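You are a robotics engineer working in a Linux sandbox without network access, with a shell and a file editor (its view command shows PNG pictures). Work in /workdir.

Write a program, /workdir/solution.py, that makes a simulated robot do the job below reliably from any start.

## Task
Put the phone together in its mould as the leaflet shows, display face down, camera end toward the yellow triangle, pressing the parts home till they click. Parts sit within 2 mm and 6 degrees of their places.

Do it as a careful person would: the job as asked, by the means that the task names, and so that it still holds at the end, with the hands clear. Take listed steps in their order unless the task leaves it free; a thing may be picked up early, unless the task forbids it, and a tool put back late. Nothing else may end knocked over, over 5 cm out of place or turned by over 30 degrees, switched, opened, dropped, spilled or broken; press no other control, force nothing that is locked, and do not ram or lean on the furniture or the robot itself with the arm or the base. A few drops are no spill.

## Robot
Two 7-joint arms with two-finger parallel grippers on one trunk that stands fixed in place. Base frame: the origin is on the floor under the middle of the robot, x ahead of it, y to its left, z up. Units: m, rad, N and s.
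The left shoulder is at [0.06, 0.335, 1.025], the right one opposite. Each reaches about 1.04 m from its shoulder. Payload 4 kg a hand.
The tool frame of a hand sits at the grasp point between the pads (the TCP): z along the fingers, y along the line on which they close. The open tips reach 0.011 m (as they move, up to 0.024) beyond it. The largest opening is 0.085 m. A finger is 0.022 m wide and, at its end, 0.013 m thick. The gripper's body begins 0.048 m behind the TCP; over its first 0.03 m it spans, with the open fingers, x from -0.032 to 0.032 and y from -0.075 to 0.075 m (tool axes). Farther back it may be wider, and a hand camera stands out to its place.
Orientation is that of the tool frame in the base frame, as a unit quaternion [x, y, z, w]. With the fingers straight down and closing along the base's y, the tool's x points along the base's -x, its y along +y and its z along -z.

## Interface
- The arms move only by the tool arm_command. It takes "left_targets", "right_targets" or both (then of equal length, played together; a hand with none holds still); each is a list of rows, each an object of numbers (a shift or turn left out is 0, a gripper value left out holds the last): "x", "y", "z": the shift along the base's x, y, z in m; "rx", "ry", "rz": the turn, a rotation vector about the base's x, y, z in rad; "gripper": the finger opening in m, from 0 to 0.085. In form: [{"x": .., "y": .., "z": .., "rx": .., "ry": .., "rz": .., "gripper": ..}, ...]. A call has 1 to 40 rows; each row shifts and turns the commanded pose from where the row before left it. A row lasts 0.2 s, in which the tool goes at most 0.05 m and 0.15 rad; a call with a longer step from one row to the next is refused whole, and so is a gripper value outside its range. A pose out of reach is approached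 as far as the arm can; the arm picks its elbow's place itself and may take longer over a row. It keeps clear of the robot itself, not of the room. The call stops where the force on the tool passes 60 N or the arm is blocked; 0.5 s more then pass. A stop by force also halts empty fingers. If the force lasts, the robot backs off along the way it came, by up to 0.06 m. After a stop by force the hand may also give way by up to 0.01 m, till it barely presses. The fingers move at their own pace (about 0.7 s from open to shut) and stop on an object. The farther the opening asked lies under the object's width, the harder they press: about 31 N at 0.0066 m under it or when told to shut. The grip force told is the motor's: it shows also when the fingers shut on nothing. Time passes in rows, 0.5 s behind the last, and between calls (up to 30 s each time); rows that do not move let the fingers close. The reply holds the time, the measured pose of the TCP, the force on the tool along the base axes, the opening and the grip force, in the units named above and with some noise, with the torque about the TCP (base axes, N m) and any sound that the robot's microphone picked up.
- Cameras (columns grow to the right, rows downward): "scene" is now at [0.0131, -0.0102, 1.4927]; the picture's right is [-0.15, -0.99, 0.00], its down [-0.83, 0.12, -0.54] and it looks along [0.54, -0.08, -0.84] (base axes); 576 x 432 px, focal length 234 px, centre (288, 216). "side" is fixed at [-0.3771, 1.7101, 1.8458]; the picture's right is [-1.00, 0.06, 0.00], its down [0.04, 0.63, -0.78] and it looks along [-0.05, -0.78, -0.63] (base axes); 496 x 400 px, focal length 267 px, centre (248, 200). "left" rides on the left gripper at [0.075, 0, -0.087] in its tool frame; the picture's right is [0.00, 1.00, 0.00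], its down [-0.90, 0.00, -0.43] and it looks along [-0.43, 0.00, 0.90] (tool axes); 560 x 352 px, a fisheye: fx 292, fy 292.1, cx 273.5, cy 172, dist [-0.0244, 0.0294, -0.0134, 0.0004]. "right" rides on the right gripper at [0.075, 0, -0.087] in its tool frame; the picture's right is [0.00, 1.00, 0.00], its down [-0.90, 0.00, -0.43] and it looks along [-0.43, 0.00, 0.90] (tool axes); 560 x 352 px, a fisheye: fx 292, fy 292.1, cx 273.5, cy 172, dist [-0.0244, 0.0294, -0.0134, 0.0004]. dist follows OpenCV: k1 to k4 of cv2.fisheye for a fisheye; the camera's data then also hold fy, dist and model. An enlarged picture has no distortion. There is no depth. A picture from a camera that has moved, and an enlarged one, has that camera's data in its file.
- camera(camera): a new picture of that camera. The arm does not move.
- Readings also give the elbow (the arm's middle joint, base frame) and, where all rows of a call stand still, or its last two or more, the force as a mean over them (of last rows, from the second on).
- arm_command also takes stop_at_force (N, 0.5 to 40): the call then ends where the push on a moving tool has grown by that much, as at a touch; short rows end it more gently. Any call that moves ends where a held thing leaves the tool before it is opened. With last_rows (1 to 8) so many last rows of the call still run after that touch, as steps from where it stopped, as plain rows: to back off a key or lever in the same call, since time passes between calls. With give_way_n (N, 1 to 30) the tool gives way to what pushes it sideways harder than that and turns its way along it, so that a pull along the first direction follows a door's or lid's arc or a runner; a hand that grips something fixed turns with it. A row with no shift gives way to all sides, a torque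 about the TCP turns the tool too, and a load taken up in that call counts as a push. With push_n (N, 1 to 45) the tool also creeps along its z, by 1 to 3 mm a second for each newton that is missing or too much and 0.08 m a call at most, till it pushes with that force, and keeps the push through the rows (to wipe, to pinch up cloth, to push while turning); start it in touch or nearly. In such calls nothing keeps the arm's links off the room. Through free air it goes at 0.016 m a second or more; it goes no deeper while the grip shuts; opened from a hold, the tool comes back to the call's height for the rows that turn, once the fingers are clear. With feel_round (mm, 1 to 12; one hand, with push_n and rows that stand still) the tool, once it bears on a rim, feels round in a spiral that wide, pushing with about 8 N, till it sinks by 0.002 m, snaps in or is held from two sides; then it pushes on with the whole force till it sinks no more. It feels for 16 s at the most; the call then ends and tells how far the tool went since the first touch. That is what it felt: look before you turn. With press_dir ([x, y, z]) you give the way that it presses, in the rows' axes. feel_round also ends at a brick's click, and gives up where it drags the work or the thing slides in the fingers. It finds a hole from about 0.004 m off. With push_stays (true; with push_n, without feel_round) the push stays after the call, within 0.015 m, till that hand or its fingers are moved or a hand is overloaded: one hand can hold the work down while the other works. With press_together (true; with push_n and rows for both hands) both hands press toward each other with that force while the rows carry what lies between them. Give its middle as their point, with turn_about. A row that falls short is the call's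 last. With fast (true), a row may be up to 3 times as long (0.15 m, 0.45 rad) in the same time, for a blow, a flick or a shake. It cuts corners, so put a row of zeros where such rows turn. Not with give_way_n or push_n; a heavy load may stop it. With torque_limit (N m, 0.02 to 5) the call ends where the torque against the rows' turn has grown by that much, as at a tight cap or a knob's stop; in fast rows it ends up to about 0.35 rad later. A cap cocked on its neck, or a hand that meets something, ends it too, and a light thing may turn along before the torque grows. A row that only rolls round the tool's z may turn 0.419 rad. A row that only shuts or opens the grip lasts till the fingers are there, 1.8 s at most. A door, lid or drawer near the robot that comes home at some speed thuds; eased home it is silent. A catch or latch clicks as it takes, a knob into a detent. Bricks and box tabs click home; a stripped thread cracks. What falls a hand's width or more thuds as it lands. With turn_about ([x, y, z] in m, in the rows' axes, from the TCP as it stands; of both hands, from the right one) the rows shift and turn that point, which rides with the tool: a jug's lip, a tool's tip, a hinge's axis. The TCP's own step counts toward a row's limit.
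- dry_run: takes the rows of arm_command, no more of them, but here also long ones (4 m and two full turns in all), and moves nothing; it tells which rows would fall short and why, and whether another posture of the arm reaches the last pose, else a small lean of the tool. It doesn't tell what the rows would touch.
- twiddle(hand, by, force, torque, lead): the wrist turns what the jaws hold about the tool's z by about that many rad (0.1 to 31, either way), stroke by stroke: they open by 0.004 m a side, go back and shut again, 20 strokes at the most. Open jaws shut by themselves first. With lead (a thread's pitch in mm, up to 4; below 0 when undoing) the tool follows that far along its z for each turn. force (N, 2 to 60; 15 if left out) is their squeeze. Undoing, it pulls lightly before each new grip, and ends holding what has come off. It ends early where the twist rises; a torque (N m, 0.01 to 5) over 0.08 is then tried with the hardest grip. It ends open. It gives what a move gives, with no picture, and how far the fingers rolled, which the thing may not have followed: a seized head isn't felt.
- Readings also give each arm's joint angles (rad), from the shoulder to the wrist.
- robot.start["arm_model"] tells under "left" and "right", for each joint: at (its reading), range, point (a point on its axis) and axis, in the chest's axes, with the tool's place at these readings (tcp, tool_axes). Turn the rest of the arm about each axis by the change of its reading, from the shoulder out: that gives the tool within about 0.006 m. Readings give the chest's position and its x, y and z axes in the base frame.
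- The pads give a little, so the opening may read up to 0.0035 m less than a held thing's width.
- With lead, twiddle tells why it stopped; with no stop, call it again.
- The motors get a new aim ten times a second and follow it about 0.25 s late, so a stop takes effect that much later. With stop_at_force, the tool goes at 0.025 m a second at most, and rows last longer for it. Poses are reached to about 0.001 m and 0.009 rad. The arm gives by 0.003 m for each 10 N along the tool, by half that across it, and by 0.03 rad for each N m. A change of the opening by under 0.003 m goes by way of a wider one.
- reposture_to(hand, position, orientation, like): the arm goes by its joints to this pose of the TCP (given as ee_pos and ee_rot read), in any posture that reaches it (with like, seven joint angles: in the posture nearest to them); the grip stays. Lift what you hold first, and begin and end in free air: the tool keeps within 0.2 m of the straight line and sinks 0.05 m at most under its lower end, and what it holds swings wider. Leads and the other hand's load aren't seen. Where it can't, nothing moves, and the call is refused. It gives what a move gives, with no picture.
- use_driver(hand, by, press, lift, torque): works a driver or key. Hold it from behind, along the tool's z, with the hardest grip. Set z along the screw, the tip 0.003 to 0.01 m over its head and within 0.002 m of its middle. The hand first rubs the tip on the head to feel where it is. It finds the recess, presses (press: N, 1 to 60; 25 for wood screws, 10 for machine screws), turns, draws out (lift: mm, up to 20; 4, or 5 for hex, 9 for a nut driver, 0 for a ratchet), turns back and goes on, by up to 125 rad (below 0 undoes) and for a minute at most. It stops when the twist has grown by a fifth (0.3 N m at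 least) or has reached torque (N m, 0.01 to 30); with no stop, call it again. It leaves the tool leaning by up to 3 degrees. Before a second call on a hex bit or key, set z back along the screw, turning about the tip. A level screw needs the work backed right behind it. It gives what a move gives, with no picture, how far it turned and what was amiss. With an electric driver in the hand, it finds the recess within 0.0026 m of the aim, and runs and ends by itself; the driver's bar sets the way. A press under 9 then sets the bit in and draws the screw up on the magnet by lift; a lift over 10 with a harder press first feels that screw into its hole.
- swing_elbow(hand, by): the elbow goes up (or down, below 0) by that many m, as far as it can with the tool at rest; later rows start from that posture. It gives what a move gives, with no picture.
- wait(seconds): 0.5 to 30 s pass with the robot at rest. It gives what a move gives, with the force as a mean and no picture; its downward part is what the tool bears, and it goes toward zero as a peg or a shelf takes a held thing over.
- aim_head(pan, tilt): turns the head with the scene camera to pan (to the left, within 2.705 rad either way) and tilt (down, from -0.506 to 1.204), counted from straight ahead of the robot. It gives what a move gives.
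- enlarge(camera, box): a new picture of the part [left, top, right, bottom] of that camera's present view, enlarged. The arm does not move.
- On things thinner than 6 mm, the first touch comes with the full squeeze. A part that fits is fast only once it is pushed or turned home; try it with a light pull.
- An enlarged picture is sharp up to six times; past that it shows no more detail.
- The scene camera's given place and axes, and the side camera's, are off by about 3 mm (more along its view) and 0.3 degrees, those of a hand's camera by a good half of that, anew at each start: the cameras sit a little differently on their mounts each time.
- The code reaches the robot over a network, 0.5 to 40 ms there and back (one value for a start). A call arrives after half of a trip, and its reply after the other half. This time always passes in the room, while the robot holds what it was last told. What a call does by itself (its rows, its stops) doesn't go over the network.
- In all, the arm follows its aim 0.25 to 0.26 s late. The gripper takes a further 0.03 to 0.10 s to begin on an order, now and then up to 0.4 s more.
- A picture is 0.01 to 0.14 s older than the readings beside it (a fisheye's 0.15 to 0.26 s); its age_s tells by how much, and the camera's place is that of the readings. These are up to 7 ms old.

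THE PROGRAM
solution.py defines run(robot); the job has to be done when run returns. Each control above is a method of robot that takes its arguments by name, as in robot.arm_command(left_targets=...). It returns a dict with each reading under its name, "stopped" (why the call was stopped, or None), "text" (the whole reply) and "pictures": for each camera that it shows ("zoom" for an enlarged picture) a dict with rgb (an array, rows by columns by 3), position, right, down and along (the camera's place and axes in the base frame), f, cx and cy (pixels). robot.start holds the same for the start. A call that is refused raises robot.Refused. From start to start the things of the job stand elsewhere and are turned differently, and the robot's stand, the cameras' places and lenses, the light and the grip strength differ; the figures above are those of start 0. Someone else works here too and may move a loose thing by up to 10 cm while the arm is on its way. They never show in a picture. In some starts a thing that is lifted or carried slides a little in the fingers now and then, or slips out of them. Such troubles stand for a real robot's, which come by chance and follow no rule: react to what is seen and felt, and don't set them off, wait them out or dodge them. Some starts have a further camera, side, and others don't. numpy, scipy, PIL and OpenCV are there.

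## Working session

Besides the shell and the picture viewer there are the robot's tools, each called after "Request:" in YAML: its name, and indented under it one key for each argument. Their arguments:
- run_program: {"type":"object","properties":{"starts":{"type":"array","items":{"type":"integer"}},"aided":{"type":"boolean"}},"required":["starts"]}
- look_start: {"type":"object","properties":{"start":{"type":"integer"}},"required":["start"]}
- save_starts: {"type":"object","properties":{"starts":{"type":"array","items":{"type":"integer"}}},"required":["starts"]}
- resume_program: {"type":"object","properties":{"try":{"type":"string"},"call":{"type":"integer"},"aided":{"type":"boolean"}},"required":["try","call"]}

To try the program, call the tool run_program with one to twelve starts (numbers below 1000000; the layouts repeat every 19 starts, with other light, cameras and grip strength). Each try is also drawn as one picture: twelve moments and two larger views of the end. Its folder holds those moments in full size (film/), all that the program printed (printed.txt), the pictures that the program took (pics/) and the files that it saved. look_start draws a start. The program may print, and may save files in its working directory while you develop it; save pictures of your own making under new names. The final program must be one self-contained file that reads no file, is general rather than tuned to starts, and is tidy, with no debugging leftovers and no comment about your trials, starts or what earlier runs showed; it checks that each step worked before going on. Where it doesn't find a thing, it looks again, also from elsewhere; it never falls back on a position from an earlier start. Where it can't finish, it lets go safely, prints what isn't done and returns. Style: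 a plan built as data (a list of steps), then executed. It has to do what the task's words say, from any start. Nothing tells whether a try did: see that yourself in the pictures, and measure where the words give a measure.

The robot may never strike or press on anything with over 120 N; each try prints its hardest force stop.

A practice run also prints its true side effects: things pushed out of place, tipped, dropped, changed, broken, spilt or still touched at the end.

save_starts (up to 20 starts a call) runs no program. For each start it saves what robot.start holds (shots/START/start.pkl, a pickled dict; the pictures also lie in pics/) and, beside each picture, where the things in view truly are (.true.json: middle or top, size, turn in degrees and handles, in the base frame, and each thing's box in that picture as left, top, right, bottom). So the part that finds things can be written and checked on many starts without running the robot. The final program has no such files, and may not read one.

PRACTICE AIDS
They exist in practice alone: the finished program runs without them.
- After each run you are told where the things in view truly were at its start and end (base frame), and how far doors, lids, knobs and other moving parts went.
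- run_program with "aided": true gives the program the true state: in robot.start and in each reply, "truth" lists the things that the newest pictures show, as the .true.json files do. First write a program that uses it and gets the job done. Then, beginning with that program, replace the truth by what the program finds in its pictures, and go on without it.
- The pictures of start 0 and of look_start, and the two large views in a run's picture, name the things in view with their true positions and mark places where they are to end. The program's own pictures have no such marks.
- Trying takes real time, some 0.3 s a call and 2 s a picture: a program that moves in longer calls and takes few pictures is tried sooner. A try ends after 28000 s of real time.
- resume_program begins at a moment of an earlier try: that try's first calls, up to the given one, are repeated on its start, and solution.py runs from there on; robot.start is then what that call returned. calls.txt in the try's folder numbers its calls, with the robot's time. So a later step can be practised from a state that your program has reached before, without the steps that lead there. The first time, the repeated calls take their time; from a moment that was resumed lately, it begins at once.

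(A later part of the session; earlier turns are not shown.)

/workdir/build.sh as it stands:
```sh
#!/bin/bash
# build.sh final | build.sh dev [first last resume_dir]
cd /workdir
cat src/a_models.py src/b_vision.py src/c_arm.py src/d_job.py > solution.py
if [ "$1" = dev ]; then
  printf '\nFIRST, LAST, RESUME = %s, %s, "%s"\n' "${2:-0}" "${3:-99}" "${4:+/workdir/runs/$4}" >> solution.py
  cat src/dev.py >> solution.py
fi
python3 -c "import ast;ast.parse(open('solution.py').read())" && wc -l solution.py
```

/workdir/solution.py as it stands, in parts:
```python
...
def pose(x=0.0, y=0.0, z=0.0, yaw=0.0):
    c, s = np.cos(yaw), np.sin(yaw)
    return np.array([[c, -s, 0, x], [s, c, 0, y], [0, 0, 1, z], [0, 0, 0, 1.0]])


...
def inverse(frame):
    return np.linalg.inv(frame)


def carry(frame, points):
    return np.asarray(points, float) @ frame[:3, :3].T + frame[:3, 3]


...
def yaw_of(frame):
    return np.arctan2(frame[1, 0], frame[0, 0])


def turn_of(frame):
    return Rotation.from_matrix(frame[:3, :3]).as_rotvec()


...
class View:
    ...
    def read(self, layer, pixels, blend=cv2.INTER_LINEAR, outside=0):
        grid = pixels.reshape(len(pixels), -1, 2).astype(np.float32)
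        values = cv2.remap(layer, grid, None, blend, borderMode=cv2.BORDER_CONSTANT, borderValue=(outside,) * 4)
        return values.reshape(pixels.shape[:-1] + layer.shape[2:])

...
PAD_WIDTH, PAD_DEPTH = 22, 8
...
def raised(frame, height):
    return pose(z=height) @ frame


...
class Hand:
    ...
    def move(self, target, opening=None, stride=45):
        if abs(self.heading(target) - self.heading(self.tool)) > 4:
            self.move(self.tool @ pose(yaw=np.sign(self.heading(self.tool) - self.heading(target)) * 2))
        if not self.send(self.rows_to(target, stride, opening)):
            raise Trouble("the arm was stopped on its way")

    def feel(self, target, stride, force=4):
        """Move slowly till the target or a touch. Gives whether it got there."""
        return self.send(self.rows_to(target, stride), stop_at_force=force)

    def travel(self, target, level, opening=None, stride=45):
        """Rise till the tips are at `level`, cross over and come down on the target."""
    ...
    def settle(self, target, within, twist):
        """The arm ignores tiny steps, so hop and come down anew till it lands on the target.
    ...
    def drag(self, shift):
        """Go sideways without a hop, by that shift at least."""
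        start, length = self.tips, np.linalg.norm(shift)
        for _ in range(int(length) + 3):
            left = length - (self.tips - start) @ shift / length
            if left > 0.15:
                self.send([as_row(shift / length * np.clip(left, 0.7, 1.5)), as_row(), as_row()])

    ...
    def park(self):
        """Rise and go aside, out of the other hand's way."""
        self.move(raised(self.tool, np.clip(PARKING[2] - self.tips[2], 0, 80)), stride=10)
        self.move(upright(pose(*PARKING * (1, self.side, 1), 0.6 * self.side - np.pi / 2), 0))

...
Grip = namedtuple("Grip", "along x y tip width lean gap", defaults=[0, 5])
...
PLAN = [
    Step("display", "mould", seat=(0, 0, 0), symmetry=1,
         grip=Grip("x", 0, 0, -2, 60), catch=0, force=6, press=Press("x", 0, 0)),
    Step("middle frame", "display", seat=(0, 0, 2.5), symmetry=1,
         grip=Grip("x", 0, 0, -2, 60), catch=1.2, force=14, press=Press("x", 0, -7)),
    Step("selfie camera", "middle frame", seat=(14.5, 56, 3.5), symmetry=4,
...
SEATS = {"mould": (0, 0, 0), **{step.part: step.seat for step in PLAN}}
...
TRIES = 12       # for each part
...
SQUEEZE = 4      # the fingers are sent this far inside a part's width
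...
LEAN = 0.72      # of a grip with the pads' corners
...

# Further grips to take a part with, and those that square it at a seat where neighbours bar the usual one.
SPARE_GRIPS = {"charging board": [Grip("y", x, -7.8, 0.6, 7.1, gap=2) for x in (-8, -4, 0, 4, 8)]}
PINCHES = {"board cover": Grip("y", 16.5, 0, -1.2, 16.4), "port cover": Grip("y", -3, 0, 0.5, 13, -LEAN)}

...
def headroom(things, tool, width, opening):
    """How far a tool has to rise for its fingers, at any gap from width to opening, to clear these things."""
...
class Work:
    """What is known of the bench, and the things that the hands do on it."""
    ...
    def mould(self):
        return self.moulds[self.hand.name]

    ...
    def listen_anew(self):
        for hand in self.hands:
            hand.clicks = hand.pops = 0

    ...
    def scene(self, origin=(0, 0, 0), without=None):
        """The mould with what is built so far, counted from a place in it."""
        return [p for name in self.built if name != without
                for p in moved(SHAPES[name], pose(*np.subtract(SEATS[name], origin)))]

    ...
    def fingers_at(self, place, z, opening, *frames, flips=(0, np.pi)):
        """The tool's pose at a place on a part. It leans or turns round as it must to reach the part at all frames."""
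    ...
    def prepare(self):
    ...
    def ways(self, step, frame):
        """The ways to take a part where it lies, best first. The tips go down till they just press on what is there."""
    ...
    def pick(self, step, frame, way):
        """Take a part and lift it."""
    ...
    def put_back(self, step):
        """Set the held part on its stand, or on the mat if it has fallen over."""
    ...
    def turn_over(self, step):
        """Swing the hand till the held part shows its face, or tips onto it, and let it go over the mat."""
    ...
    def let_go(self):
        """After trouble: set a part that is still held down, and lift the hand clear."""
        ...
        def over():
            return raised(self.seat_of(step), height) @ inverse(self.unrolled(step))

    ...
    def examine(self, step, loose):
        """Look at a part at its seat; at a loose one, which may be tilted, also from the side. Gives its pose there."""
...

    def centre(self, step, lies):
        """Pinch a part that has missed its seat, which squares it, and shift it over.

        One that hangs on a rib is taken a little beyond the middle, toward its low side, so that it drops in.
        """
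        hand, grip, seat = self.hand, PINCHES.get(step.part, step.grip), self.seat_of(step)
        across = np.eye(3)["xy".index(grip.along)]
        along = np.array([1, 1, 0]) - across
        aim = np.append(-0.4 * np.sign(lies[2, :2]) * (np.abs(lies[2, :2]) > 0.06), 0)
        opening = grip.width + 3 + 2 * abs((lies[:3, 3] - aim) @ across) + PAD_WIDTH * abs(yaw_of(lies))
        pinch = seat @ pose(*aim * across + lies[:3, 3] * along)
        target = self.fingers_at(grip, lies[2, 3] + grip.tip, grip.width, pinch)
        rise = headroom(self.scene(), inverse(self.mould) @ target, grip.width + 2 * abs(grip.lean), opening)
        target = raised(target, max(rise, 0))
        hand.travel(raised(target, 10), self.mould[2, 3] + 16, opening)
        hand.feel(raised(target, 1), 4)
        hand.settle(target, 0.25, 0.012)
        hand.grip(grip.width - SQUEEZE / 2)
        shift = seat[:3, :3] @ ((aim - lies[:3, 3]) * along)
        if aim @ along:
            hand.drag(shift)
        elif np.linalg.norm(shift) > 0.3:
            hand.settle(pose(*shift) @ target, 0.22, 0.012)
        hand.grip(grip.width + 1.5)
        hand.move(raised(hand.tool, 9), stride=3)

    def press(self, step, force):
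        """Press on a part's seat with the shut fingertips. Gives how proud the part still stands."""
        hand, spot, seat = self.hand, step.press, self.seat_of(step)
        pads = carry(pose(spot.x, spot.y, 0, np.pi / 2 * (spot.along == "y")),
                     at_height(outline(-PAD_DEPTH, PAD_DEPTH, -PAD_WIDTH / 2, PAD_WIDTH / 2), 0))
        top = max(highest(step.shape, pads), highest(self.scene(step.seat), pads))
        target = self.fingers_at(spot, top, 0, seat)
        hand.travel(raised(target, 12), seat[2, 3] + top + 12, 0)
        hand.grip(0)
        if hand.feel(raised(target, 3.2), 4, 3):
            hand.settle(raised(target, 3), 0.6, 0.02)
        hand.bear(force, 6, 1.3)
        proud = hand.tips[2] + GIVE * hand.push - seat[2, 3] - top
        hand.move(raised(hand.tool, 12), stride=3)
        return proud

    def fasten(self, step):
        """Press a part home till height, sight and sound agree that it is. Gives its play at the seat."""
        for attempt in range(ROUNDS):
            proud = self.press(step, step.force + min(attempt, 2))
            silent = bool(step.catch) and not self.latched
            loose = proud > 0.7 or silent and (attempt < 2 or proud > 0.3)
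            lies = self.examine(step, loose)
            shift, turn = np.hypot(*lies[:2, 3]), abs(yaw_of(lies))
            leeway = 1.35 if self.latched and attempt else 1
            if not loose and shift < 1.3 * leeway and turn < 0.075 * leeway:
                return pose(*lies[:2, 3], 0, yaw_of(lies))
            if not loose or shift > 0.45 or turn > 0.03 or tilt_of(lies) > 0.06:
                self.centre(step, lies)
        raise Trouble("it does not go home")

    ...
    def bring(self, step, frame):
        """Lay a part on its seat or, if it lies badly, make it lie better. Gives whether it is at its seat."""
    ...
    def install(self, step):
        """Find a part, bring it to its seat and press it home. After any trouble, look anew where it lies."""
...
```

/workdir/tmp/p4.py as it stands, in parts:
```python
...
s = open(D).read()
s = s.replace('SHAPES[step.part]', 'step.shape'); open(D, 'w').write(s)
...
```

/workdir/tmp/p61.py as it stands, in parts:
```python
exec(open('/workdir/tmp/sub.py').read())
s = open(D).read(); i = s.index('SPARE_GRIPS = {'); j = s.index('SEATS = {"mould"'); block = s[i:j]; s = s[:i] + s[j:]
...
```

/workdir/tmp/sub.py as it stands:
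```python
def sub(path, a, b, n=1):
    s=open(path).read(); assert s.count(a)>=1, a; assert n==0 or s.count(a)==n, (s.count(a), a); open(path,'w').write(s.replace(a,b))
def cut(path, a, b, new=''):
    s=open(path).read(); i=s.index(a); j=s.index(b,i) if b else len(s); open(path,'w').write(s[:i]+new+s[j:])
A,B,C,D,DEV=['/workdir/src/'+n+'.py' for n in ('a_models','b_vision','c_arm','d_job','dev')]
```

```bash
cd /workdir && for f in runs/0[2-5]*/log.txt; do awk -v f=$f '/^== 8 vibration/{p=1} p&&/bear/{print f, $0} p&&/TRUTH \[\(/{print "    ", $0} /^== done vibration/{p=0}' $f; done | sed 's/  */ /g; s/tips.*//' | cut -c1-190
```

```text
runs/024_start0/log.txt [730] bear(4): clicks 5 9.2/1 7.9/-0 7.4/2 7.3/4 
runs/024_start0/log.txt [733] bear(3): clicks 5 7.1/8 7.2/11 7.2/13 
runs/024_start0/log.txt [738] bear(5): clicks 5 7.1/19 7.0/24 7.0/30 6.9/35 6.9/41 
 TRUTH [('vibration motor', [0.46, -0.037, 0.764], -91.0, 0, [0.762, 0.766])]
runs/026_start0/log.txt [602] bear(5): clicks 2 9.5/-0 8.0/-0 7.5/0 7.5/2 7.3/5 
runs/026_start0/log.txt [604] bear(2): clicks 2 7.2/7 7.2/10 
runs/033_start0/log.txt [610] bear(5): clicks 0 9.9/0 9.5/1 9.1/4 9.0/6 8.8/9 
runs/033_start0/log.txt [648] bear(7): clicks 0 9.6/1 9.0/1 7.6/0 7.7/3 7.6/4 7.3/8 6.9/8 
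 TRUTH [('vibration motor', [0.461, -0.038, 0.764], -85.0, 0, [0.762, 0.766])]
runs/034_start1/log.txt [695] bear(5): clicks 0 9.9/-0 9.0/1 8.8/3 8.5/7 8.5/8 
runs/034_start1/log.txt [738] bear(6): clicks 0 9.3/0 8.0/-1 7.5/1 7.3/3 7.2/6 7.0/8 
 TRUTH [('vibration motor', [0.511, -0.037, 0.764], -104.0, 0, [0.762, 0.766])]
runs/034_start2/log.txt [562] bear(7): clicks 0 9.6/-0 8.5/0 8.0/1 7.7/3 7.6/5 7.1/6 7.0/8 
 TRUTH [('vibration motor', [0.511, -0.038, 0.764], -83.0, 0, [0.762, 0.766])]
runs/036_start12/log.txt [727] bear(5): clicks 0 9.2/2 9.1/2 8.8/7 8.7/6 8.8/8 
runs/036_start12/log.txt [754] bear(7): clicks 0 8.8/0 7.6/0 7.5/2 7.3/3 7.2/5 7.1/7 7.2/10 
 TRUTH [('vibration motor', [0.562, -0.087, 0.764], -98.0, 0, [0.762, 0.766])]
runs/036_start15/log.txt [775] bear(6): clicks 0 9.0/1 8.0/-0 7.5/0 7.1/3 7.1/6 7.0/7 
 TRUTH [('vibration motor', [0.561, -0.087, 0.764], -105.0, 0, [0.762, 0.766])]
runs/043_start23/log.txt [946] bear(6): clicks 0 10.0/0 8.9/-0 8.1/0 7.2/3 7.1/5 7.0/7 
 TRUTH [('vibration motor', [0.46, -0.138, 0.764], -84.0, 0, [0.762, 0.766])]
runs/046_start22/log.txt [552] bear(6): clicks 0 9.3/-0 7.4/-0 7.2/3 7.0/5 6.9/5 6.9/7 
runs/046_start24/log.txt [670] bear(6): clicks 0 9.7/0 8.8/0 7.4/1 7.2/4 7.1/5 7.0/8 
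runs/046_start25/log.txt [574] bear(6): clicks 0 9.8/-1 8.1/1 7.6/0 7.3/4 7.3/4 7.0/7 
runs/046_start26/log.txt [575] bear(7): clicks 0 9.6/0 8.5/-1 7.7/1 7.4/5 7.3/5 7.2/6 7.1/8 
runs/049_start27/log.txt [625] bear(7): clicks 0 10.0/-0 8.0/-1 7.3/1 7.1/4 7.1/3 6.8/7 6.8/13 
runs/049_start28/log.txt [797] bear(6): clicks 0 9.6/-0 7.6/1 7.4/3 7.3/4 7.1/6 6.9/8 
runs/049_start29/log.txt [588] bear(7): clicks 0 9.9/0 8.3/0 7.8/0 7.3/3 7.2/5 7.1/6 7.0/8 
runs/049_start30/log.txt [564] bear(8): clicks 0 9.8/-1 7.8/0 7.6/2 7.5/4 7.3/6 7.1/7 7.2/7 7.2/11 
runs/051_start31/log.txt [634] bear(6): clicks 0 9.2/-1 7.9/1 7.7/2 7.5/5 7.4/6 7.3/7 
runs/051_start32/log.txt [617] bear(6): clicks 0 9.7/0 8.9/-0 8.0/1 7.7/4 7.5/5 7.2/10 
runs/051_start33/log.txt [591] bear(6): clicks 0 9.5/-0 8.1/-0 7.5/1 7.2/3 7.1/5 6.7/7 
runs/051_start36/log.txt [759] bear(5): clicks 0 9.8/1 9.4/2 8.9/4 8.8/6 8.7/7 
runs/051_start36/log.txt [787] bear(7): clicks 0 9.8/1 9.1/0 7.4/0 7.3/3 7.1/4 7.0/6 7.0/11 
runs/051_start37/log.txt [600] bear(6): clicks 0 9.8/0 8.2/0 7.6/2 7.4/3 7.3/5 7.1/8 
runs/056_start39/log.txt [566] bear(5): clicks 0 9.6/-0 9.2/2 9.0/4 8.8/6 8.7/8 
runs/056_start39/log.txt [602] bear(7): clicks 0 9.3/0 8.6/1 7.6/2 7.5/4 7.3/6 7.2/7 7.3/10 
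runs/056_start44/log.txt [676] bear(6): clicks 0 9.7/-0 7.9/-0 7.6/3 7.5/4 7.3/6 7.3/7 
runs/058_start0/log.txt [253] bear(5): clicks 0 9.5/1 9.3/3 9.1/5 8.9/6 8.8/11 
runs/058_start0/log.txt [285] bear(7): clicks 0 9.7/-0 8.5/-0 7.6/2 7.5/4 7.4/4 7.2/8 7.3/11 
 TRUTH [('vibration motor', [0.461, -0.037, 0.764], -105.0, 0, [0.762, 0.766])]
```

```bash
cd /workdir && cat > tmp/p62.py <<'EOF'
exec(open('/workdir/tmp/sub.py').read())
sub(D, 'Grip("y", -3, 0, 0.5, 13, -LEAN)', 'Grip("y", -7, 0, 0.5, 13, 0.2)')
sub(D, "and those that square it at a seat", "and those that turn it at a seat")
cut(D, '    def centre(self, step, lies):', '    def press(self', '''    def centre(self, step, lies):
        """Pinch a part that has missed its seat, which squares it, and shift it over.

        One that hangs on a rib is taken a little beyond the middle, toward its low side, so that it drops in.
        Pads that reach only an end of a part cannot square it, so they take it as it lies and turn it.
        """
        hand, grip, seat = self.hand, PINCHES.get(step.part, step.grip), self.seat_of(step)
        across = np.eye(3)["xy".index(grip.along)]
        along = np.array([1, 1, 0]) - across
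        aim = np.append(-0.4 * np.sign(lies[2, :2]) * (np.abs(lies[2, :2]) > 0.06), 0)
        turn = yaw_of(lies) * (grip is not step.grip)
        opening = grip.width + 3 + 2 * abs((lies[:3, 3] - aim) @ across) + PAD_WIDTH * abs(yaw_of(lies) - turn)
        pinch = seat @ pose(*aim * across + lies[:3, 3] * along, turn)
        target = self.fingers_at(grip, lies[2, 3] + grip.tip, grip.width, pinch)
        rise = headroom(self.scene(), inverse(self.mould) @ target, grip.width + 2 * bool(turn), opening)
        target = raised(target, max(rise, 0))
        hand.travel(raised(target, 10), self.mould[2, 3] + 16, opening)
        hand.feel(raised(target, 1), 4)
        hand.settle(target, 0.25, 0.012)
        hand.grip(grip.width - SQUEEZE * (1 if turn else 0.5))
        shift = seat[:3, :3] @ ((aim - lies[:3, 3]) * along)
        if turn:
            target = pinch @ pose(yaw=-turn) @ inverse(pinch) @ target
            hand.feel(target, 1)
        if aim @ along:
            hand.drag(shift)
        elif turn or np.linalg.norm(shift) > 0.3:
            hand.settle(pose(*shift) @ target, 0.22, 0.012)
        hand.grip(grip.width + 1.5)
        hand.move(raised(hand.tool, 9), stride=3)

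''')
sub(D, "leeway = 1.35 if self.latched and attempt else 1", "leeway = 1.2 if self.latched and attempt > 1 else 1")
EOF
python3 tmp/p62.py && cat > tmp/e19.py <<'EOF'

class Done(Exception): pass
def _overlay(*a, **k): return np.zeros((8, 8, 3), np.uint8)
def _run(robot):
    w = Work(robot); w.prepare(); S = {s.part: s for s in PLAN}; w.play.update({n: np.eye(4) for n in SEATS})
    truth = lambda name: [(carry(inverse(w.mould), np.multiply(e['centre'], 1000)).round(), e['yaw'], e['tilt']) for e in DEV['truth'] or [] if name in e['name']]
    k = int(abs(w.mould[0, 3] - 505) > 20 or abs(w.mould[1, 3] + 15) > 20)
    seat_of, lay, guesses, find = Work.seat_of, Work.lay, Work.guesses, Work.find
    def off(f, d):
        Work.seat_of = lambda s, st: seat_of(s, st) @ d
        try: return f()
        finally: Work.seat_of = seat_of
    show = lambda l: f'{l[:3,3].round(1)} {np.degrees(turn_of(l)).round(1)} c{w.hand.clicks}p{w.hand.pops}'
    def trial(name, count):
        step = S[name]; w.last_seen, w.lying, w.failed = None, step, []; DEV['step'] = name; print('== trial', name)
        frame = w.find(step); off(lambda: w.bring(step, frame), pose(0, 0.6, 0, 0.14))
        for n in range(count + 1):
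            try:
                if n:
                    d = pose(0, 0.5 * (-1) ** (n // 2) * (n < count), 0, (0.14 if n < count else 0.095) * (-1) ** n); off(lambda: w.centre(step, inverse(d) @ lies), d)
                if n == count: break
                lies = w.examine(step, True); a = show(lies); w.centre(step, lies); lies = w.examine(step, True)
                print('R', name, a, '->', show(lies), truth(name))
            except Trouble as e: print('R', name, e); w.let_go()
        try: print('R fasten', show(w.fasten(step)), truth(name)); w.built.append(name)
        except Trouble as e: print('R', name, e)
    if k == 0:
        for n in ('display', 'middle frame', 'vibration motor', 'charging board', 'loudspeaker'): w.install(S[n])
        trial('port cover', 3)
    else:
        for n in ('display', 'middle frame', 'main board'): w.install(S[n])
        trial('board cover', 2)
        name = 'link cable'; step = S[name]
        for rep in range(2):
            w.last_seen = None; DEV['step'] = name; Work.guesses, Work.find, Work.lay = guesses, find, lay; print('== sabotage', name); w.listen_anew(); w.failed = []
            try:
                frame = w.find(step) @ pose(yaw=-np.pi / 2); fake = step._replace(roll=1e-6, spin=np.pi / 2, grip=Grip('x', 0, 0, 0, 75.1, LEAN))
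                way = next(W for W in w.ways(fake, frame) if W.grip is not fake.grip); w.pick(fake._replace(grip=way.grip), frame, way); w.put_back(w.taken); frame = w.last_seen
                way = next(W for W in w.ways(fake, frame) if W.grip is fake.grip); w.pick(fake, frame, way); w.turn_over(fake._replace(roll=np.pi))
            except (Trouble, StopIteration) as e: print('T', name, repr(e)); w.let_go(); continue
            first = [w.last_seen @ pose(yaw=np.pi / 2)]; c0 = DEV['calls']; story = []
            def g(self, step):
                if first: self.last_seen = first.pop()
                return guesses(self, step)
            def f(self, step):
                try:
                    r = find(self, step); story.append(f'{np.degrees(self.lying.roll):.0f}'); return r
                finally: story.append(f'({truth(name)[0][2] if truth(name) else "?"})'); print('  SEEN', truth(name))
            def l(self, step): self.put_back(step); raise Done()
            Work.guesses, Work.find, Work.lay = g, f, l
            try: w.install(step)
            except Done: print('R', name, 'OK', DEV['calls'] - c0, ' '.join(story))
            except Trouble as e: print('R', name, 'FAILED', e, DEV['calls'] - c0, ' '.join(story)); break
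    w.hand.park()
TAIL = 30; TRIES = 6
EOF
./build.sh dev && cat tmp/e19.py >> solution.py
```

```text
1851 solution.py
```

Request:
run_program:
  starts: [0,2]
  aided: true

```text
start 0: the program ran to its end; ended at 695 s after 596 calls; force stops 0; side effects: none; picture: runs/059_start0/film.png
truly, at the start (base frame, m): cleaned display middle [0.438, 0.174, 0.754], turned -89.0 degrees; earpiece middle [0.421, -0.223, 0.755], turned -89.0 degrees; selfie camera middle [0.469, -0.222, 0.755], turned -89.0 degrees; vibration motor middle [0.517, -0.221, 0.755], turned -89.0 degrees; middle frame middle [0.439, 0.084, 0.755], turned -89.0 degrees; main board middle [0.548, 0.175, 0.754], turned -89.0 degrees; board cover middle [0.549, 0.085, 0.754], turned -89.0 degrees; small battery middle [0.622, 0.176, 0.755], turned -89.0 degrees; link cable middle [0.623, 0.086, 0.755], turned -89.0 degrees; phone back middle [0.463, -0.132, 0.756], turned -89.0 degrees; charging board middle [0.583, -0.116, 0.755], turned -89.0 degrees; main camera middle [0.584, -0.174, 0.755], turned -89.0 degrees; wide camera middle [0.585, -0.232, 0.755], turned -89.0 degrees; loudspeaker middle [0.647, -0.115, 0.755], turned -89.0 degrees; port cover middle [0.648, -0.173, 0.755], turned -89.0 degrees; lens cover middle [0.649, -0.231, 0.754], turned -89.0 degrees
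truly, at the end (base frame, m): cleaned display middle [0.505, -0.015, 0.759], turned -90.0 degrees; earpiece middle [0.421, -0.223, 0.755], turned -89.0 degrees; selfie camera middle [0.469, -0.222, 0.755], turned -89.0 degrees; vibration motor middle [0.461, -0.037, 0.764], turned -61.0 degrees; middle frame middle [0.505, -0.015, 0.762], turned -90.0 degrees; main board middle [0.548, 0.175, 0.754], turned -89.0 degrees; board cover middle [0.549, 0.085, 0.754], turned -89.0 degrees; small battery middle [0.622, 0.176, 0.755], turned -89.0 degrees; link cable middle [0.623, 0.086, 0.755], turned -89.0 degrees; phone back middle [0.463, -0.132, 0.756], turned -89.0 degrees; charging board middle [0.455, -0.022, 0.764], turned -91.0 degrees; main camera middle [0.584, -0.174, 0.755], turned -89.0 degrees; wide camera middle [0.585, -0.232, 0.755], turned -89.0 degrees; loudspeaker middle [0.455, -0.003, 0.764], turned -90.0 degrees; port cover middle [0.451, -0.022, 0.765], turned -91.0 degrees; lens cover middle [0.649, -0.231, 0.754], turned -89.0 degrees
R port cover [-0.1  0.4  0.9] [-0.2 -0.8  7.5] c0p0 -> [-0.1  0.1  1.3] [-1.1  0.1  0.4] c0p0 [(array([  7., -54.,   8.]), -90.0, 0)]
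R port cover [0.2 0.5 1.2] [ 0.1 -0.  -6.2] c0p0 -> [-0.2 -0.3  1.2] [-1.2 -0.7  1.6] c0p0 [(array([  7., -54.,   8.]), -89.0, 0)]
R port cover [-0.6 -0.1  1.6] [-0.6  0.4  7.8] c0p0 -> [-0.1  0.2  0.2] [-0.2  0.1 -0.4] c1p0 [(array([  7., -55.,   7.]), -92.0, 0)]
R fasten [0.2 0.2 0. ] [0.  0.  0.3] c3p2 [(array([  7., -54.,   7.]), -91.0, 0)]
== trial port cover

start 2: the program ran to its end; ended at 1137 s after 871 calls; force stops 0; side effects: none; picture: runs/059_start2/film.png
truly, at the start (base frame, m): cleaned display middle [0.508, 0.195, 0.754], turned -87.0 degrees; earpiece middle [0.473, -0.221, 0.755], turned -93.0 degrees; selfie camera middle [0.521, -0.223, 0.755], turned -93.0 degrees; middle frame middle [0.512, 0.105, 0.755], turned -87.0 degrees; main board middle [0.618, 0.2, 0.754], turned -87.0 degrees; board cover middle [0.622, 0.11, 0.754], turned -87.0 degrees; small battery middle [0.692, 0.203, 0.755], turned -87.0 degrees; link cable middle [0.696, 0.113, 0.755], turned -87.0 degrees; phone back middle [0.521, -0.133, 0.756], turned -93.0 degrees; charging board middle [0.641, -0.125, 0.755], turned -93.0 degrees; main camera middle [0.639, -0.183, 0.755], turned -93.0 degrees; port cover middle [0.702, -0.186, 0.755], turned -93.0 degrees; lens cover middle [0.7, -0.244, 0.754], turned -93.0 degrees; spacer sleeve middle [0.465, 0.29, 0.762], turned -90.0 degrees; large parts board middle [0.588, 0.153, 0.748], turned -87.0 degrees; spacer sleeve middle [0.541, 0.29, 0.762], turned -90.0 degrees
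truly, at the end (base frame, m): cleaned display middle [0.555, -0.015, 0.759], turned -90.0 degrees; earpiece middle [0.473, -0.221, 0.755], turned -93.0 degrees; selfie camera middle [0.521, -0.223, 0.755], turned -93.0 degrees; vibration motor middle [0.569, -0.225, 0.755], turned -93.0 degrees; middle frame middle [0.555, -0.015, 0.762], turned -90.0 degrees; main board middle [0.592, -0.015, 0.764], turned -90.0 degrees; board cover middle [0.595, -0.03, 0.767], turned -97.0 degrees; small battery middle [0.692, 0.203, 0.755], turned -87.0 degrees; link cable middle [0.695, 0.113, 0.755], turned -88.0 degrees; phone back middle [0.521, -0.133, 0.756], turned -93.0 degrees; charging board middle [0.641, -0.125, 0.755], turned -93.0 degrees; main camera middle [0.639, -0.183, 0.755], turned -93.0 degrees; wide camera middle [0.636, -0.241, 0.755], turned -93.0 degrees; loudspeaker middle [0.705, -0.128, 0.755], turned -93.0 degrees; port cover middle [0.702, -0.186, 0.755], turned -93.0 degrees; lens cover middle [0.7, -0.244, 0.754], turned -93.0 degrees
truly, parts that move: press lid turns from 0 (shut) to 105 (open) degrees: -0 at the start, -0 to -0 on the way, -0 at the end
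R board cover [0.5 0.4 2.1] [-0.8 -1.4  8.2] c0p0 -> [0.7 0.1 2.3] [ 1.1 -1.8 -1.9] c0p0 [(array([16., 41.,  9.]), -91.0, 0)]
R board cover [0.5 0.1 1.1] [-0.4 -1.7 -7.3] c1p0 -> [0.6 0.2 1.4] [-1.2 -1.4 -7.4] c1p0 [(array([15., 41.,  8.]), -97.0, 0)]
R board cover it slipped out of the fingers
link cable: its edges do not fit the pictures
R link cable OK 43 0 (0)
link cable: the fingers did not close on it
link cable: what was seen is the link cable fallen over
link cable: the views of it do not agree
link cable: its edges do not fit the pictures
link cable: the views of it do not agree
link cable: its edges do not fit the pictures
link cable: the views of it do not agree
link cable: its edges do not fit the pictures
R link cable OK 231 0 (180) 180 (180) 90 (90) 90 (90) 0 (0)
== done link cable calls 231 real 565s
```

```bash
cd /workdir; awk '/== trial/{f=1} f' runs/059_start2/log.txt | grep -v "ov[0-9]\|score\|route\|tri z" | sed 's/  */ /g' | cut -c1-190 | head -150
```

```text
== trial board cover
 [251] find(7): FOUND roll 0.0 spin 0.0 [-125.66 66.63 -5. ] [ 0. -0. 2.71]
 [251] ways(0): WAYS 4.2 b3.8 y [ 0.5 0. -1.2 16.4 0. 5. ] tilt 0.00 | 3.0 b4.4 x [-0. -0. -2. 23. 0. 5.] tilt 0.00 | 3.0 b4.6 y [-0. -0. -2. 16.4 0. 5. ] tilt 0.00
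 [257] settle(3): 0.0 miss [ 0.1 -0.24 0.05] [-4. 1. 3.] tips [-125.39 66.56 -5.98] w=24.0 gf=0.1 F=[ 0. 0.2 -0.2]
 [258] grip(1): tips [-125.19 66.69 -5.94] w=17.2 gf=17.9 F=[-0.9 -0.5 -1.2]
 [266] drop_of(0): 1.80
 [272] settle(5): 0.0 miss [-0.07 0.11 -0.31] [-5. -3. 0.] tips [16.06 41.02 6.96] w=17.2 gf=17.7 F=[ 0.3 -1.2 -0.2]
 [274] drop_of(0): 1.80
 [276] settle(2): 0.0 miss [-0.01 -0.18 -0.31] [ 3. -2. -1.] tips [16.36 41.03 6.96] w=17.2 gf=17.8 F=[-0.8 -0.2 0.5]
 [279] grip(1): tips [16.56 40.83 6.88] w=18.0 gf=0.0 F=[0.7 0.9 0.7]
 [286] examine(6): LIES [0.45 0.36 2.12] deg [-0.82 -1.38 8.19]
 [290] settle(2): 0.0 miss [-0.26 -0.26 0.27] [ 3. 0. -4.] tips [31.32 43.24 6.56] w=20.3 gf=0.1 F=[ 1. -0.9 1.3]
 [291] grip(1): tips [31.12 43.54 6.75] w=16.4 gf=17.0 F=[0.5 0.7 0.7]
 [297] settle(5): 0.0 miss [-0.25 0.27 -0.03] [-3. 6. 3.] tips [31.59 40.87 6.75] w=16.4 gf=16.9 F=[-0.5 -0.1 -0.5]
 [298] grip(1): tips [31.66 40.6 6.57] w=17.4 gf=0.0 F=[ 0. -0.5 -0.8]
 [299] centre(13): CENTRED
 [305] examine(6): LIES [0.71 0.1 2.31] deg [ 1.13 -1.78 -1.9 ]
R board cover [0.5 0.4 2.1] [-0.8 -1.4 8.2] c0p0 -> [0.7 0.1 2.3] [ 1.1 -1.8 -1.9] c0p0 [(array([16., 41., 9.]), -91.0, 0)]
 [311] settle(4): 0.0 miss [ 0.01 -0.01 -0.13] [4. 1. 1.] tips [31.66 40.27 7.13] w=19.6 gf=0.1 F=[-0.4 -0.6 0.5]
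 [312] grip(1): tips [31.66 40.37 7.25] w=16.4 gf=17.5 F=[ 0.5 -0.1 -0.1]
 [316] arm_command ['heard: snap']
 [316] settle(3): 0.0 miss [0.43 0.37 0.87] [-0. -6. -1.] tips [31.16 38.19 6.05] w=16.4 gf=17.4 F=[ 0.8 -1.2 1.1]
 [317] grip(1): tips [31.02 37.96 5.89] w=18.2 gf=0.0 F=[0.4 0. 0.2]
 [318] centre(13): CENTRED
 [324] examine(6): LIES [0.47 0.11 1.08] deg [-0.42 -1.7 -7.26]
 [333] settle(7): 0.0 miss [ 0.16 -0.19 0.41] [0. 3. 3.] tips [30.97 38. 5.94] w=19.9 gf=0.0 F=[-0.3 -0.2 0.4]
 [334] grip(1): tips [31.59 38.13 8.3 ] w=12.2 gf=0.1 F=[-0.7 -0.5 2.5]
 [335] arm_command ['stopped in row 3 (left hand): the force on the tool changed by as much as was asked; the commanded pose now li']
 [349] settle(14): 2.1 miss [ 0.08 0.33 -2.09] [ 3. -3. 1.] tips [31.13 40.16 8.3 ] w=12.2 gf=0.1 F=[-0.8 0.3 3.7]
 [350] grip(1): tips [30.93 40.06 8.28] w=18.1 gf=0.0 F=[-0.3 -1.5 0.7]
 [351] centre(27): CENTRED
 [357] examine(6): LIES [0.55 0.21 1.39] deg [-1.23 -1.45 -7.39]
R board cover [0.5 0.1 1.1] [-0.4 -1.7 -7.3] c1p0 -> [0.6 0.2 1.4] [-1.2 -1.4 -7.4] c1p0 [(array([15., 41., 8.]), -97.0, 0)]
 [363] settle(4): 0.0 miss [-0.09 -0.17 0.24] [-3. 3. -1.] tips [31.4 38.71 5.84] w=19.9 gf=0.1 F=[-0.7 -0.2 -0.5]
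 [364] grip(1): tips [31.35 38.84 6.45] w=16.5 gf=17.1 F=[-0.1 0.2 0.7]
 [365] arm_command ['heard: pop', 'stopped in row 3 (left hand): the force on the tool changed by as much as was asked; the commanded pose now li']
 [374] settle(9): 2.3 miss [-0.13 -0.1 -2.26] [-1. 1. 1.] tips [30.92 42.36 8.2 ] w=12.4 gf=0.2 F=[-0.5 1. 3.3]
 [375] grip(1): tips [30.83 43.03 8.07] w=17.5 gf=0.0 F=[1.4 0. 2.6]
 [376] centre(19): CENTRED
 [379] grip(1): tips [15.66 40.24 20.32] w=0.0 gf=29.9 F=[ 0.1 -0.6 1. ]
 [380] settle(0): 0.0 miss [-0.09 0.31 0.18] [3. 0. 1.] tips [15.43 40.6 11.42] w=0.0 gf=30.4 F=[-0.3 0.8 -0.2]
 [386] bear(6): clicks 1 10.7/-0 10.1/1 8.9/2 8.2/3 8.0/6 7.9/7 tips [15.72 41.47 7.92] w=0.0 gf=26.6 F=[-1.6 0.6 7. ]
 [387] press(11): PROUD -0.54
 [393] examine(6): LIES [0.73 0.17 1.6 ] deg [-1.19 -1.89 -7.5 ]
 [398] settle(3): 0.0 miss [-0.06 -0.03 -0.19] [-7. 2. -1.] tips [31.3 37.98 6.54] w=19.9 gf=0.1 F=[-0.5 -0.4 0.1]
 [399] grip(1): tips [32.23 37.44 8.1 ] w=12.4 gf=1.4 F=[-2. 0.2 2.3]
 [400] arm_command ['stopped in row 4 (left hand): the force on the tool changed by as much as was asked; the commanded pose now li']
 [403] settle(3): 0.0 miss [ 0.74 0.87 -2.19] [-6. 0. 3.] tips [31.62 39.33 8.4 ] w=12.4 gf=1.6 F=[-3.9 -0.7 2.2]
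 [404] grip(1): tips [31.46 38.87 8.89] w=18.3 gf=0.0 F=[-0.6 0.8 0.4]
 [405] centre(12): CENTRED
 [408] grip(1): tips [15.16 39.9 21.22] w=0.0 gf=28.0 F=[0. 0.8 0.3]
 [414] settle(5): 0.0 miss [-0.23 0.64 0.08] [-3. 0. 1.] tips [15.39 40.4 11.52] w=0.0 gf=27.0 F=[-0.7 -0.3 0.7]
 [422] bear(8): clicks 1 10.4/0 9.8/1 9.3/2 8.6/3 8.0/4 7.8/6 7.7/7 7.6/8 tips [15.63 40.8 7.62] w=0.0 gf=26.9 F=[-1. 0. 8.3]
 [423] press(18): PROUD -0.81
 [429] examine(6): LIES [-0.41 0.11 -0.09] deg [-0.6 -1.04 -7.18]
 [436] settle(5): 0.0 miss [0.01 0.04 0.01] [-0. -3. -0.] tips [30.26 38.36 6.34] w=19.9 gf=0.1 F=[ 0.2 1. -1.1]
 [437] grip(1): tips [31.06 38.06 8.3 ] w=12.3 gf=2.0 F=[-2. 0.6 3. ]
 [440] settle(2): 1.8 miss [ 0.96 0.37 -1.79] [7. 1. 2.] tips [31.13 39.47 8. ] w=12.3 gf=1.9 F=[-4.5 -0.5 4.7]
 [441] grip(1): tips [31.3 38.9 9.19] w=18.4 gf=0.0 F=[0.4 0.2 0.2]
 [442] centre(13): CENTRED
 [445] grip(1): tips [14.76 40.23 20.22] w=0.1 gf=27.7 F=[ 0. -0.4 -0.9]
 [447] settle(1): 0.0 miss [ 0.15 0.33 -0.32] [ 1. -1. 2.] tips [15.09 40.27 11.92] w=0.1 gf=26.7 F=[ 0.7 -0.8 -0.1]
 [456] bear(9): clicks 1 10.8/-0 9.4/2 8.8/3 8.2/3 8.0/5 7.9/6 7.7/8 7.7/8 7.6/10 tips [15.4 40.44 7.62] w=0.1 gf=27.1 F=[-0.1 0.6 10.1]
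 [457] press(15): PROUD -0.78
 [460] examine(3): LIES [-0.28 0.16 -0. ] deg [-0.02 -0.27 -7.36]
 [466] settle(4): 0.0 miss [-0.23 -0.04 0.01] [ 3. -0. -2.] tips [30.03 38.33 6.34] w=20.0 gf=0.1 F=[ 0.3 -0.2 -0.3]
 [467] grip(1): tips [30.43 38.03 8.2 ] w=12.3 gf=2.0 F=[-0.8 -0.1 2.8]
 [468] settle(0): 1.7 miss [ 0.98 0.34 -1.69] [-6. -0. 7.] tips [30.82 39.23 7.9 ] w=12.3 gf=1.5 F=[-3.8 1.6 5.2]
 [469] grip(1): tips [30.59 38.7 8.7 ] w=18.5 gf=0.0 F=[ 0.3 -0.2 0.4]
 [470] centre(10): CENTRED
 [473] grip(1): tips [14.13 40.1 20.12] w=0.0 gf=26.6 F=[ 0.7 0.5 -0.8]
 [475] settle(1): 0.0 miss [-0.52 -0.06 0.08] [ 3. 0. -1.] tips [14.43 40.7 11.52] w=0.0 gf=26.8 F=[ 1.3 0.2 -0.6]
 [483] bear(8): clicks 1 10.6/-0 9.8/0 9.4/1 8.7/4 8.1/5 8.0/5 7.8/7 7.7/9 tips [15.19 41.24 7.72] w=0.0 gf=26.7 F=[-0.4 0.4 9.1]
 [484] press(14): PROUD -0.69
 [487] examine(3): LIES [-0.29 0.15 0. ] deg [-0.02 -0.29 -7.36]
 [494] settle(5): 0.0 miss [ 0.26 0.25 -0.29] [-4. -1. 4.] tips [30.76 37.7 6.66] w=20.4 gf=0.0 F=[-0.1 0.7 -0.6]
 [495] arm_command ['stopped in row 1 (left hand): the held thing left the tool; the commanded pose is now the measured one']
R board cover it slipped out of the fingers
== sabotage link cable
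 [502] find(7): FOUND roll 0.0 spin 0.0 [-128.57 140.73 -5. ] [-0. -0. 2.71]
 [502] ways(0): WAYS 3.0 b5.4 x [ 0. 0. -2. 75.1 0. 5. ] tilt 0.00 | 2.9 b5.4 x [ 0. -3.5 -2. 75.1 0. 5. ] tilt 0.00 | 2.9 b5.4 x [ 0. 3.5 -2. 75.1 0. 5. ] tilt 0.00
 [507] settle(2): 0.0 miss [-0.29 -0.23 0.01] [3. 0. 6.] tips [-128.8 141.02 -5.02] w=80.6 gf=0.1 F=[ 0.7 -0.4 0.9]
 [508] grip(1): tips [-128.7 141.02 -7.17] w=74.9 gf=17.3 F=[ 0.2 -0.2 -0.2]
 [-195. 85.]
 [-183. 37.]] [-173.24 31.05]
 [522] settle(2): 1.4 miss [-0.2 0.13 -1.4 ] [-0. 1. 2.] tips [-173.12 31.89 -12.97] w=74.9 gf=18.5 F=[-1.2 0.8 5. ]
 [523] grip(1): tips [-173.1 31.79 -11.68] w=78.3 gf=0.0 F=[-0.8 0.1 -0.3]
 [524] put_back(12): PUT BACK
 [524] ways(0): WAYS 4.2 b4.1 x [ 0. 0. 0. 75.1 0.72 5. ] tilt 0.72 | 3.0 b3.4 x [-0. -0. -2. 75.1 0. 5. ] tilt 0.00 | 2.9 b3.4 x [-0. 3.5 -2. 75.1 0. 5. ] tilt 0.00
 [529] settle(1): 0.0 miss [ 0.14 0.41 -0.05] [-1. -5. -0.] tips [-172.83 37.9 -4.23] w=80.5 gf=0.0 F=[-0.3 -0.4 0.2]
 [530] grip(1): tips [-172.83 39.13 -5.75] w=75.3 gf=18.0 F=[-0.6 0.1 -1. ]
 [540] grip(1): tips [-173.42 39.03 20.15] w=81.3 gf=0.1 F=[-0.6 0.5 -1.1]
 [545] turn_over(11): TURNED OVER
== 13 link cable (call 545)
 likeliest [(0.36, (-129, 0)), (0.35, (-129, 2)), (0.35, (-174, 14)), (0.35, (-174, 14)), (0.34, (-129, 2))] 1s
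link cable: its edges do not fit the pictures
 [566] find(21): FOUND roll 0.0 spin 0.0 [-176. 18.32 -13. ] [ 0. -0. -91.75]
 SEEN [(array([-175., 19., -11.]), 178.0, 0)]
 [566] ways(0): WAYS 4.2 b3.4 x [ 0. 0. -0.8 11. 0. 5. ] tilt 0.00 | 2.9 b3.4 y [-3.5 0.05 -2. 75.1 0. 5. ] tilt 0.00 | 2.9 b3.4 y [-7. 0.05 -2. 75.1 0. 5. ] tilt 0.00
 [569] settle(1): 0.0 miss [-0.27 0.21 -0.3 ] [ 0. 3. -3.] tips [-175.8 18.59 -7.57] w=15.6 gf=0.1 F=[-0.2 -0.8 -0.2]
 [574] settle(4): 0.4 miss [ 0.13 -0.23 -0.4 ] [-1. -1. 1.] tips [-176.23 18.19 -13.37] w=15.6 gf=0.0 F=[-0.9 1.4 2.7]
 [575] grip(1): tips [-176.1 17.83 -13.3 ] w=11.1 gf=19.7 F=[-1.1 0.1 3. ]
 [586] settle(1): 0.0 miss [ 0.23 0.39 -0. ] [4. 0. 1.] tips [-128.24 140.12 -4.5 ] w=11.1 gf=19.8 F=[ 1. -0.2 0.5]
 [587] grip(1): tips [-128.24 140.12 -4.39] w=14.0 gf=0.1 F=[-0.2 0.1 -0.1]
 [588] put_back(9): PUT BACK
 TRUTH [('link cable', [0.696, 0.113, 0.755], -88.0, 0, [0.753, 0.756])]
== done link cable calls 43 real 55s
R link cable OK 43 0 (0)
== sabotage link cable
 [595] find(7): FOUND roll 0.0 spin 0.0 [-128.48 140.96 -5. ] [-0. -0. 2.57]
 [595] ways(0): WAYS 3.0 b5.4 x [ 0. 0. -2. 75.1 0. 5. ] tilt 0.00 | 2.9 b5.4 x [ 0. -3.5 -2. 75.1 0. 5. ] tilt 0.00 | 2.9 b5.4 x [ 0. 3.5 -2. 75.1 0. 5. ] tilt 0.00
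 [600] settle(2): 0.0 miss [-0.3 -0.13 -0.19] [-6. 3. 6.] tips [-128.61 141.25 -4.89] w=80.4 gf=0.1 F=[ 0.2 -0.1 0. ]
 [601] grip(1): tips [-128.62 141.26 -6.97] w=74.6 gf=16.8 F=[0. 0.3 0.5]
 [-195. 85.]
 [-183. 37.]] [-173.24 31.05]
 [614] settle(1): 1.2 miss [-0. 0.33 -1.2 ] [-0. 8. -1.] tips [-172.82 31.46 -12.98] w=74.6 gf=17.4 F=[0.6 0.7 3.1]
 [615] grip(1): tips [-172.72 31.36 -12.84] w=78.4 gf=0.1 F=[-0.4 0.2 -1. ]
 [616] put_back(11): PUT BACK
 [616] ways(0): WAYS 4.2 b4.1 x [ 0. 0. 0. 75.1 0.72 5. ] tilt 0.72 | 3.0 b3.4 x [-0. -0. -2. 75.1 0. 5. ] tilt 0.00 | 2.9 b3.4 x [-0. 3.5 -2. 75.1 0. 5. ] tilt 0.00
 [622] settle(2): 0.0 miss [-0.12 0.06 -0. ] [-1. 1. 6.] tips [-173.18 38.16 -4.28] w=80.5 gf=0.1 F=[-0.5 -0.1 -0.5]
 [623] grip(1): tips [-173.08 39.4 -5.69] w=75.3 gf=14.7 F=[ 0.4 -0.6 -0.4]
 [633] grip(1): tips [-173.73 39.34 21.95] w=81.5 gf=0.1 F=[-0.3 -0.3 -0.5]
 [638] turn_over(11): TURNED OVER
== 13 link cable (call 638)
 likeliest [(0.46, (-171, 22)), (0.43, (-173, 22)), (0.4, (-171, 22)), (0.38, (-171, 22)), (0.34, (-217, 51))] 1s
 [653] find(15): FOUND roll 0.0 spin 0.0 [-173.32 27.38 -15.9 ] [-0. -0. 97.33]
 SEEN [(array([-173., 28., -11.]), 7.0, 180)]
 [653] ways(0): WAYS -1.3 b0.5 x [ 0. 0. -0.8 11. 0. 5. ] tilt 0.00 | -2.5 b0.5 x [ 0. 0.05 0.9 11. 0. 5. ] tilt 0.00 | -2.5 b0.5 y [ 0. 0.05 -2. 75.1 0. 5. ] tilt 0.00
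 [653] make_room(0): MAKE ROOM False
 [658] settle(2): 0.4 miss [ 0.12 0.01 -0.4 ] [ 0. -3. 1.] tips [-173.31 27.26 -13.36] w=15.9 gf=0.0 F=[-0.4 -0.2 2.7]
 [659] grip(1): tips [-173.31 27.63 -13.37] w=8.4 gf=4.4 F=[-0.5 -0.4 2.2]
 [660] grip(1): tips [-173.62 28.3 -13.29] w=13.7 gf=0.1 F=[2. 0.1 2.5]
link cable: the fingers did not close on it
 likeliest [(0.47, (-173, 23)), (0.43, (-173, 23)), (0.4, (-171, 23)), (0.38, (-171, 23)), (0.35, (-217, 51))] 1s
link cable: what was seen is the link cable fallen over
link cable: the views of it do not agree
 likeliest [(0.61, (-232, 99)), (0.59, (-230, 51)), (0.59, (-233, 99)), (0.58, (-229, 51)), (0.57, (-233, 99))] 4s
link cable: its edges do not fit the pictures
link cable: the views of it do not agree
 likeliest [(0.86, (-173, 24)), (0.8, (-173, 24)), (0.76, (-173, 24)), (0.63, (-189, -40)), (0.62, (-173, 24))] 9s
 [711] find(47): FOUND roll 3.1 spin 1.6 [-173.52 28.16 -13. ] [ -0. 0. -173.08]
 SEEN [(array([-173., 28., -11.]), 7.0, 180)]
 [711] ways(0): WAYS 4.2 b4.0 x [ 0. 0. 0. 75.1 0.72 5. ] tilt 0.72 | 2.7 b3.4 x [ 0. 0. -2. 75.1 0. 5. ] tilt 0.00 | 2.6 b3.4 x [ 0. -3.5 -2. 75.1 0. 5. ] tilt 0.00
 [715] settle(2): 0.0 miss [-0.22 -0.03 0.03] [0. 3. 4.] tips [-174.4 35.36 2.18] w=80.3 gf=0.0 F=[-0.2 0.2 -0.2]
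 [720] settle(4): 0.0 miss [-0.01 0.24 0.29] [-1. 3. 3.] tips [-174.12 35.16 -4.62] w=80.3 gf=0.1 F=[0. 0.3 0.4]
 [721] grip(1): tips [-174.25 36.26 -5.91] w=74.8 gf=14.6 F=[0.7 0.4 0. ]
 [731] grip(1): tips [-173.56 39.21 20.23] w=81.0 gf=0.0 F=[ 0.1 0.3 -0.8]
 [736] turn_over(11): TURNED OVER
 likeliest [(0.19, (-140, -12)), (0.19, (-202, 74)), (0.18, (-140, -11)), (0.18, (-140, -11)), (0.18, (-203, 74))] 1s
 likeliest [(0.61, (-232, 99)), (0.59, (-233, 100)), (0.57, (-229, 52)), (0.57, (-233, 100)), (0.55, (-230, 52))] 4s
```

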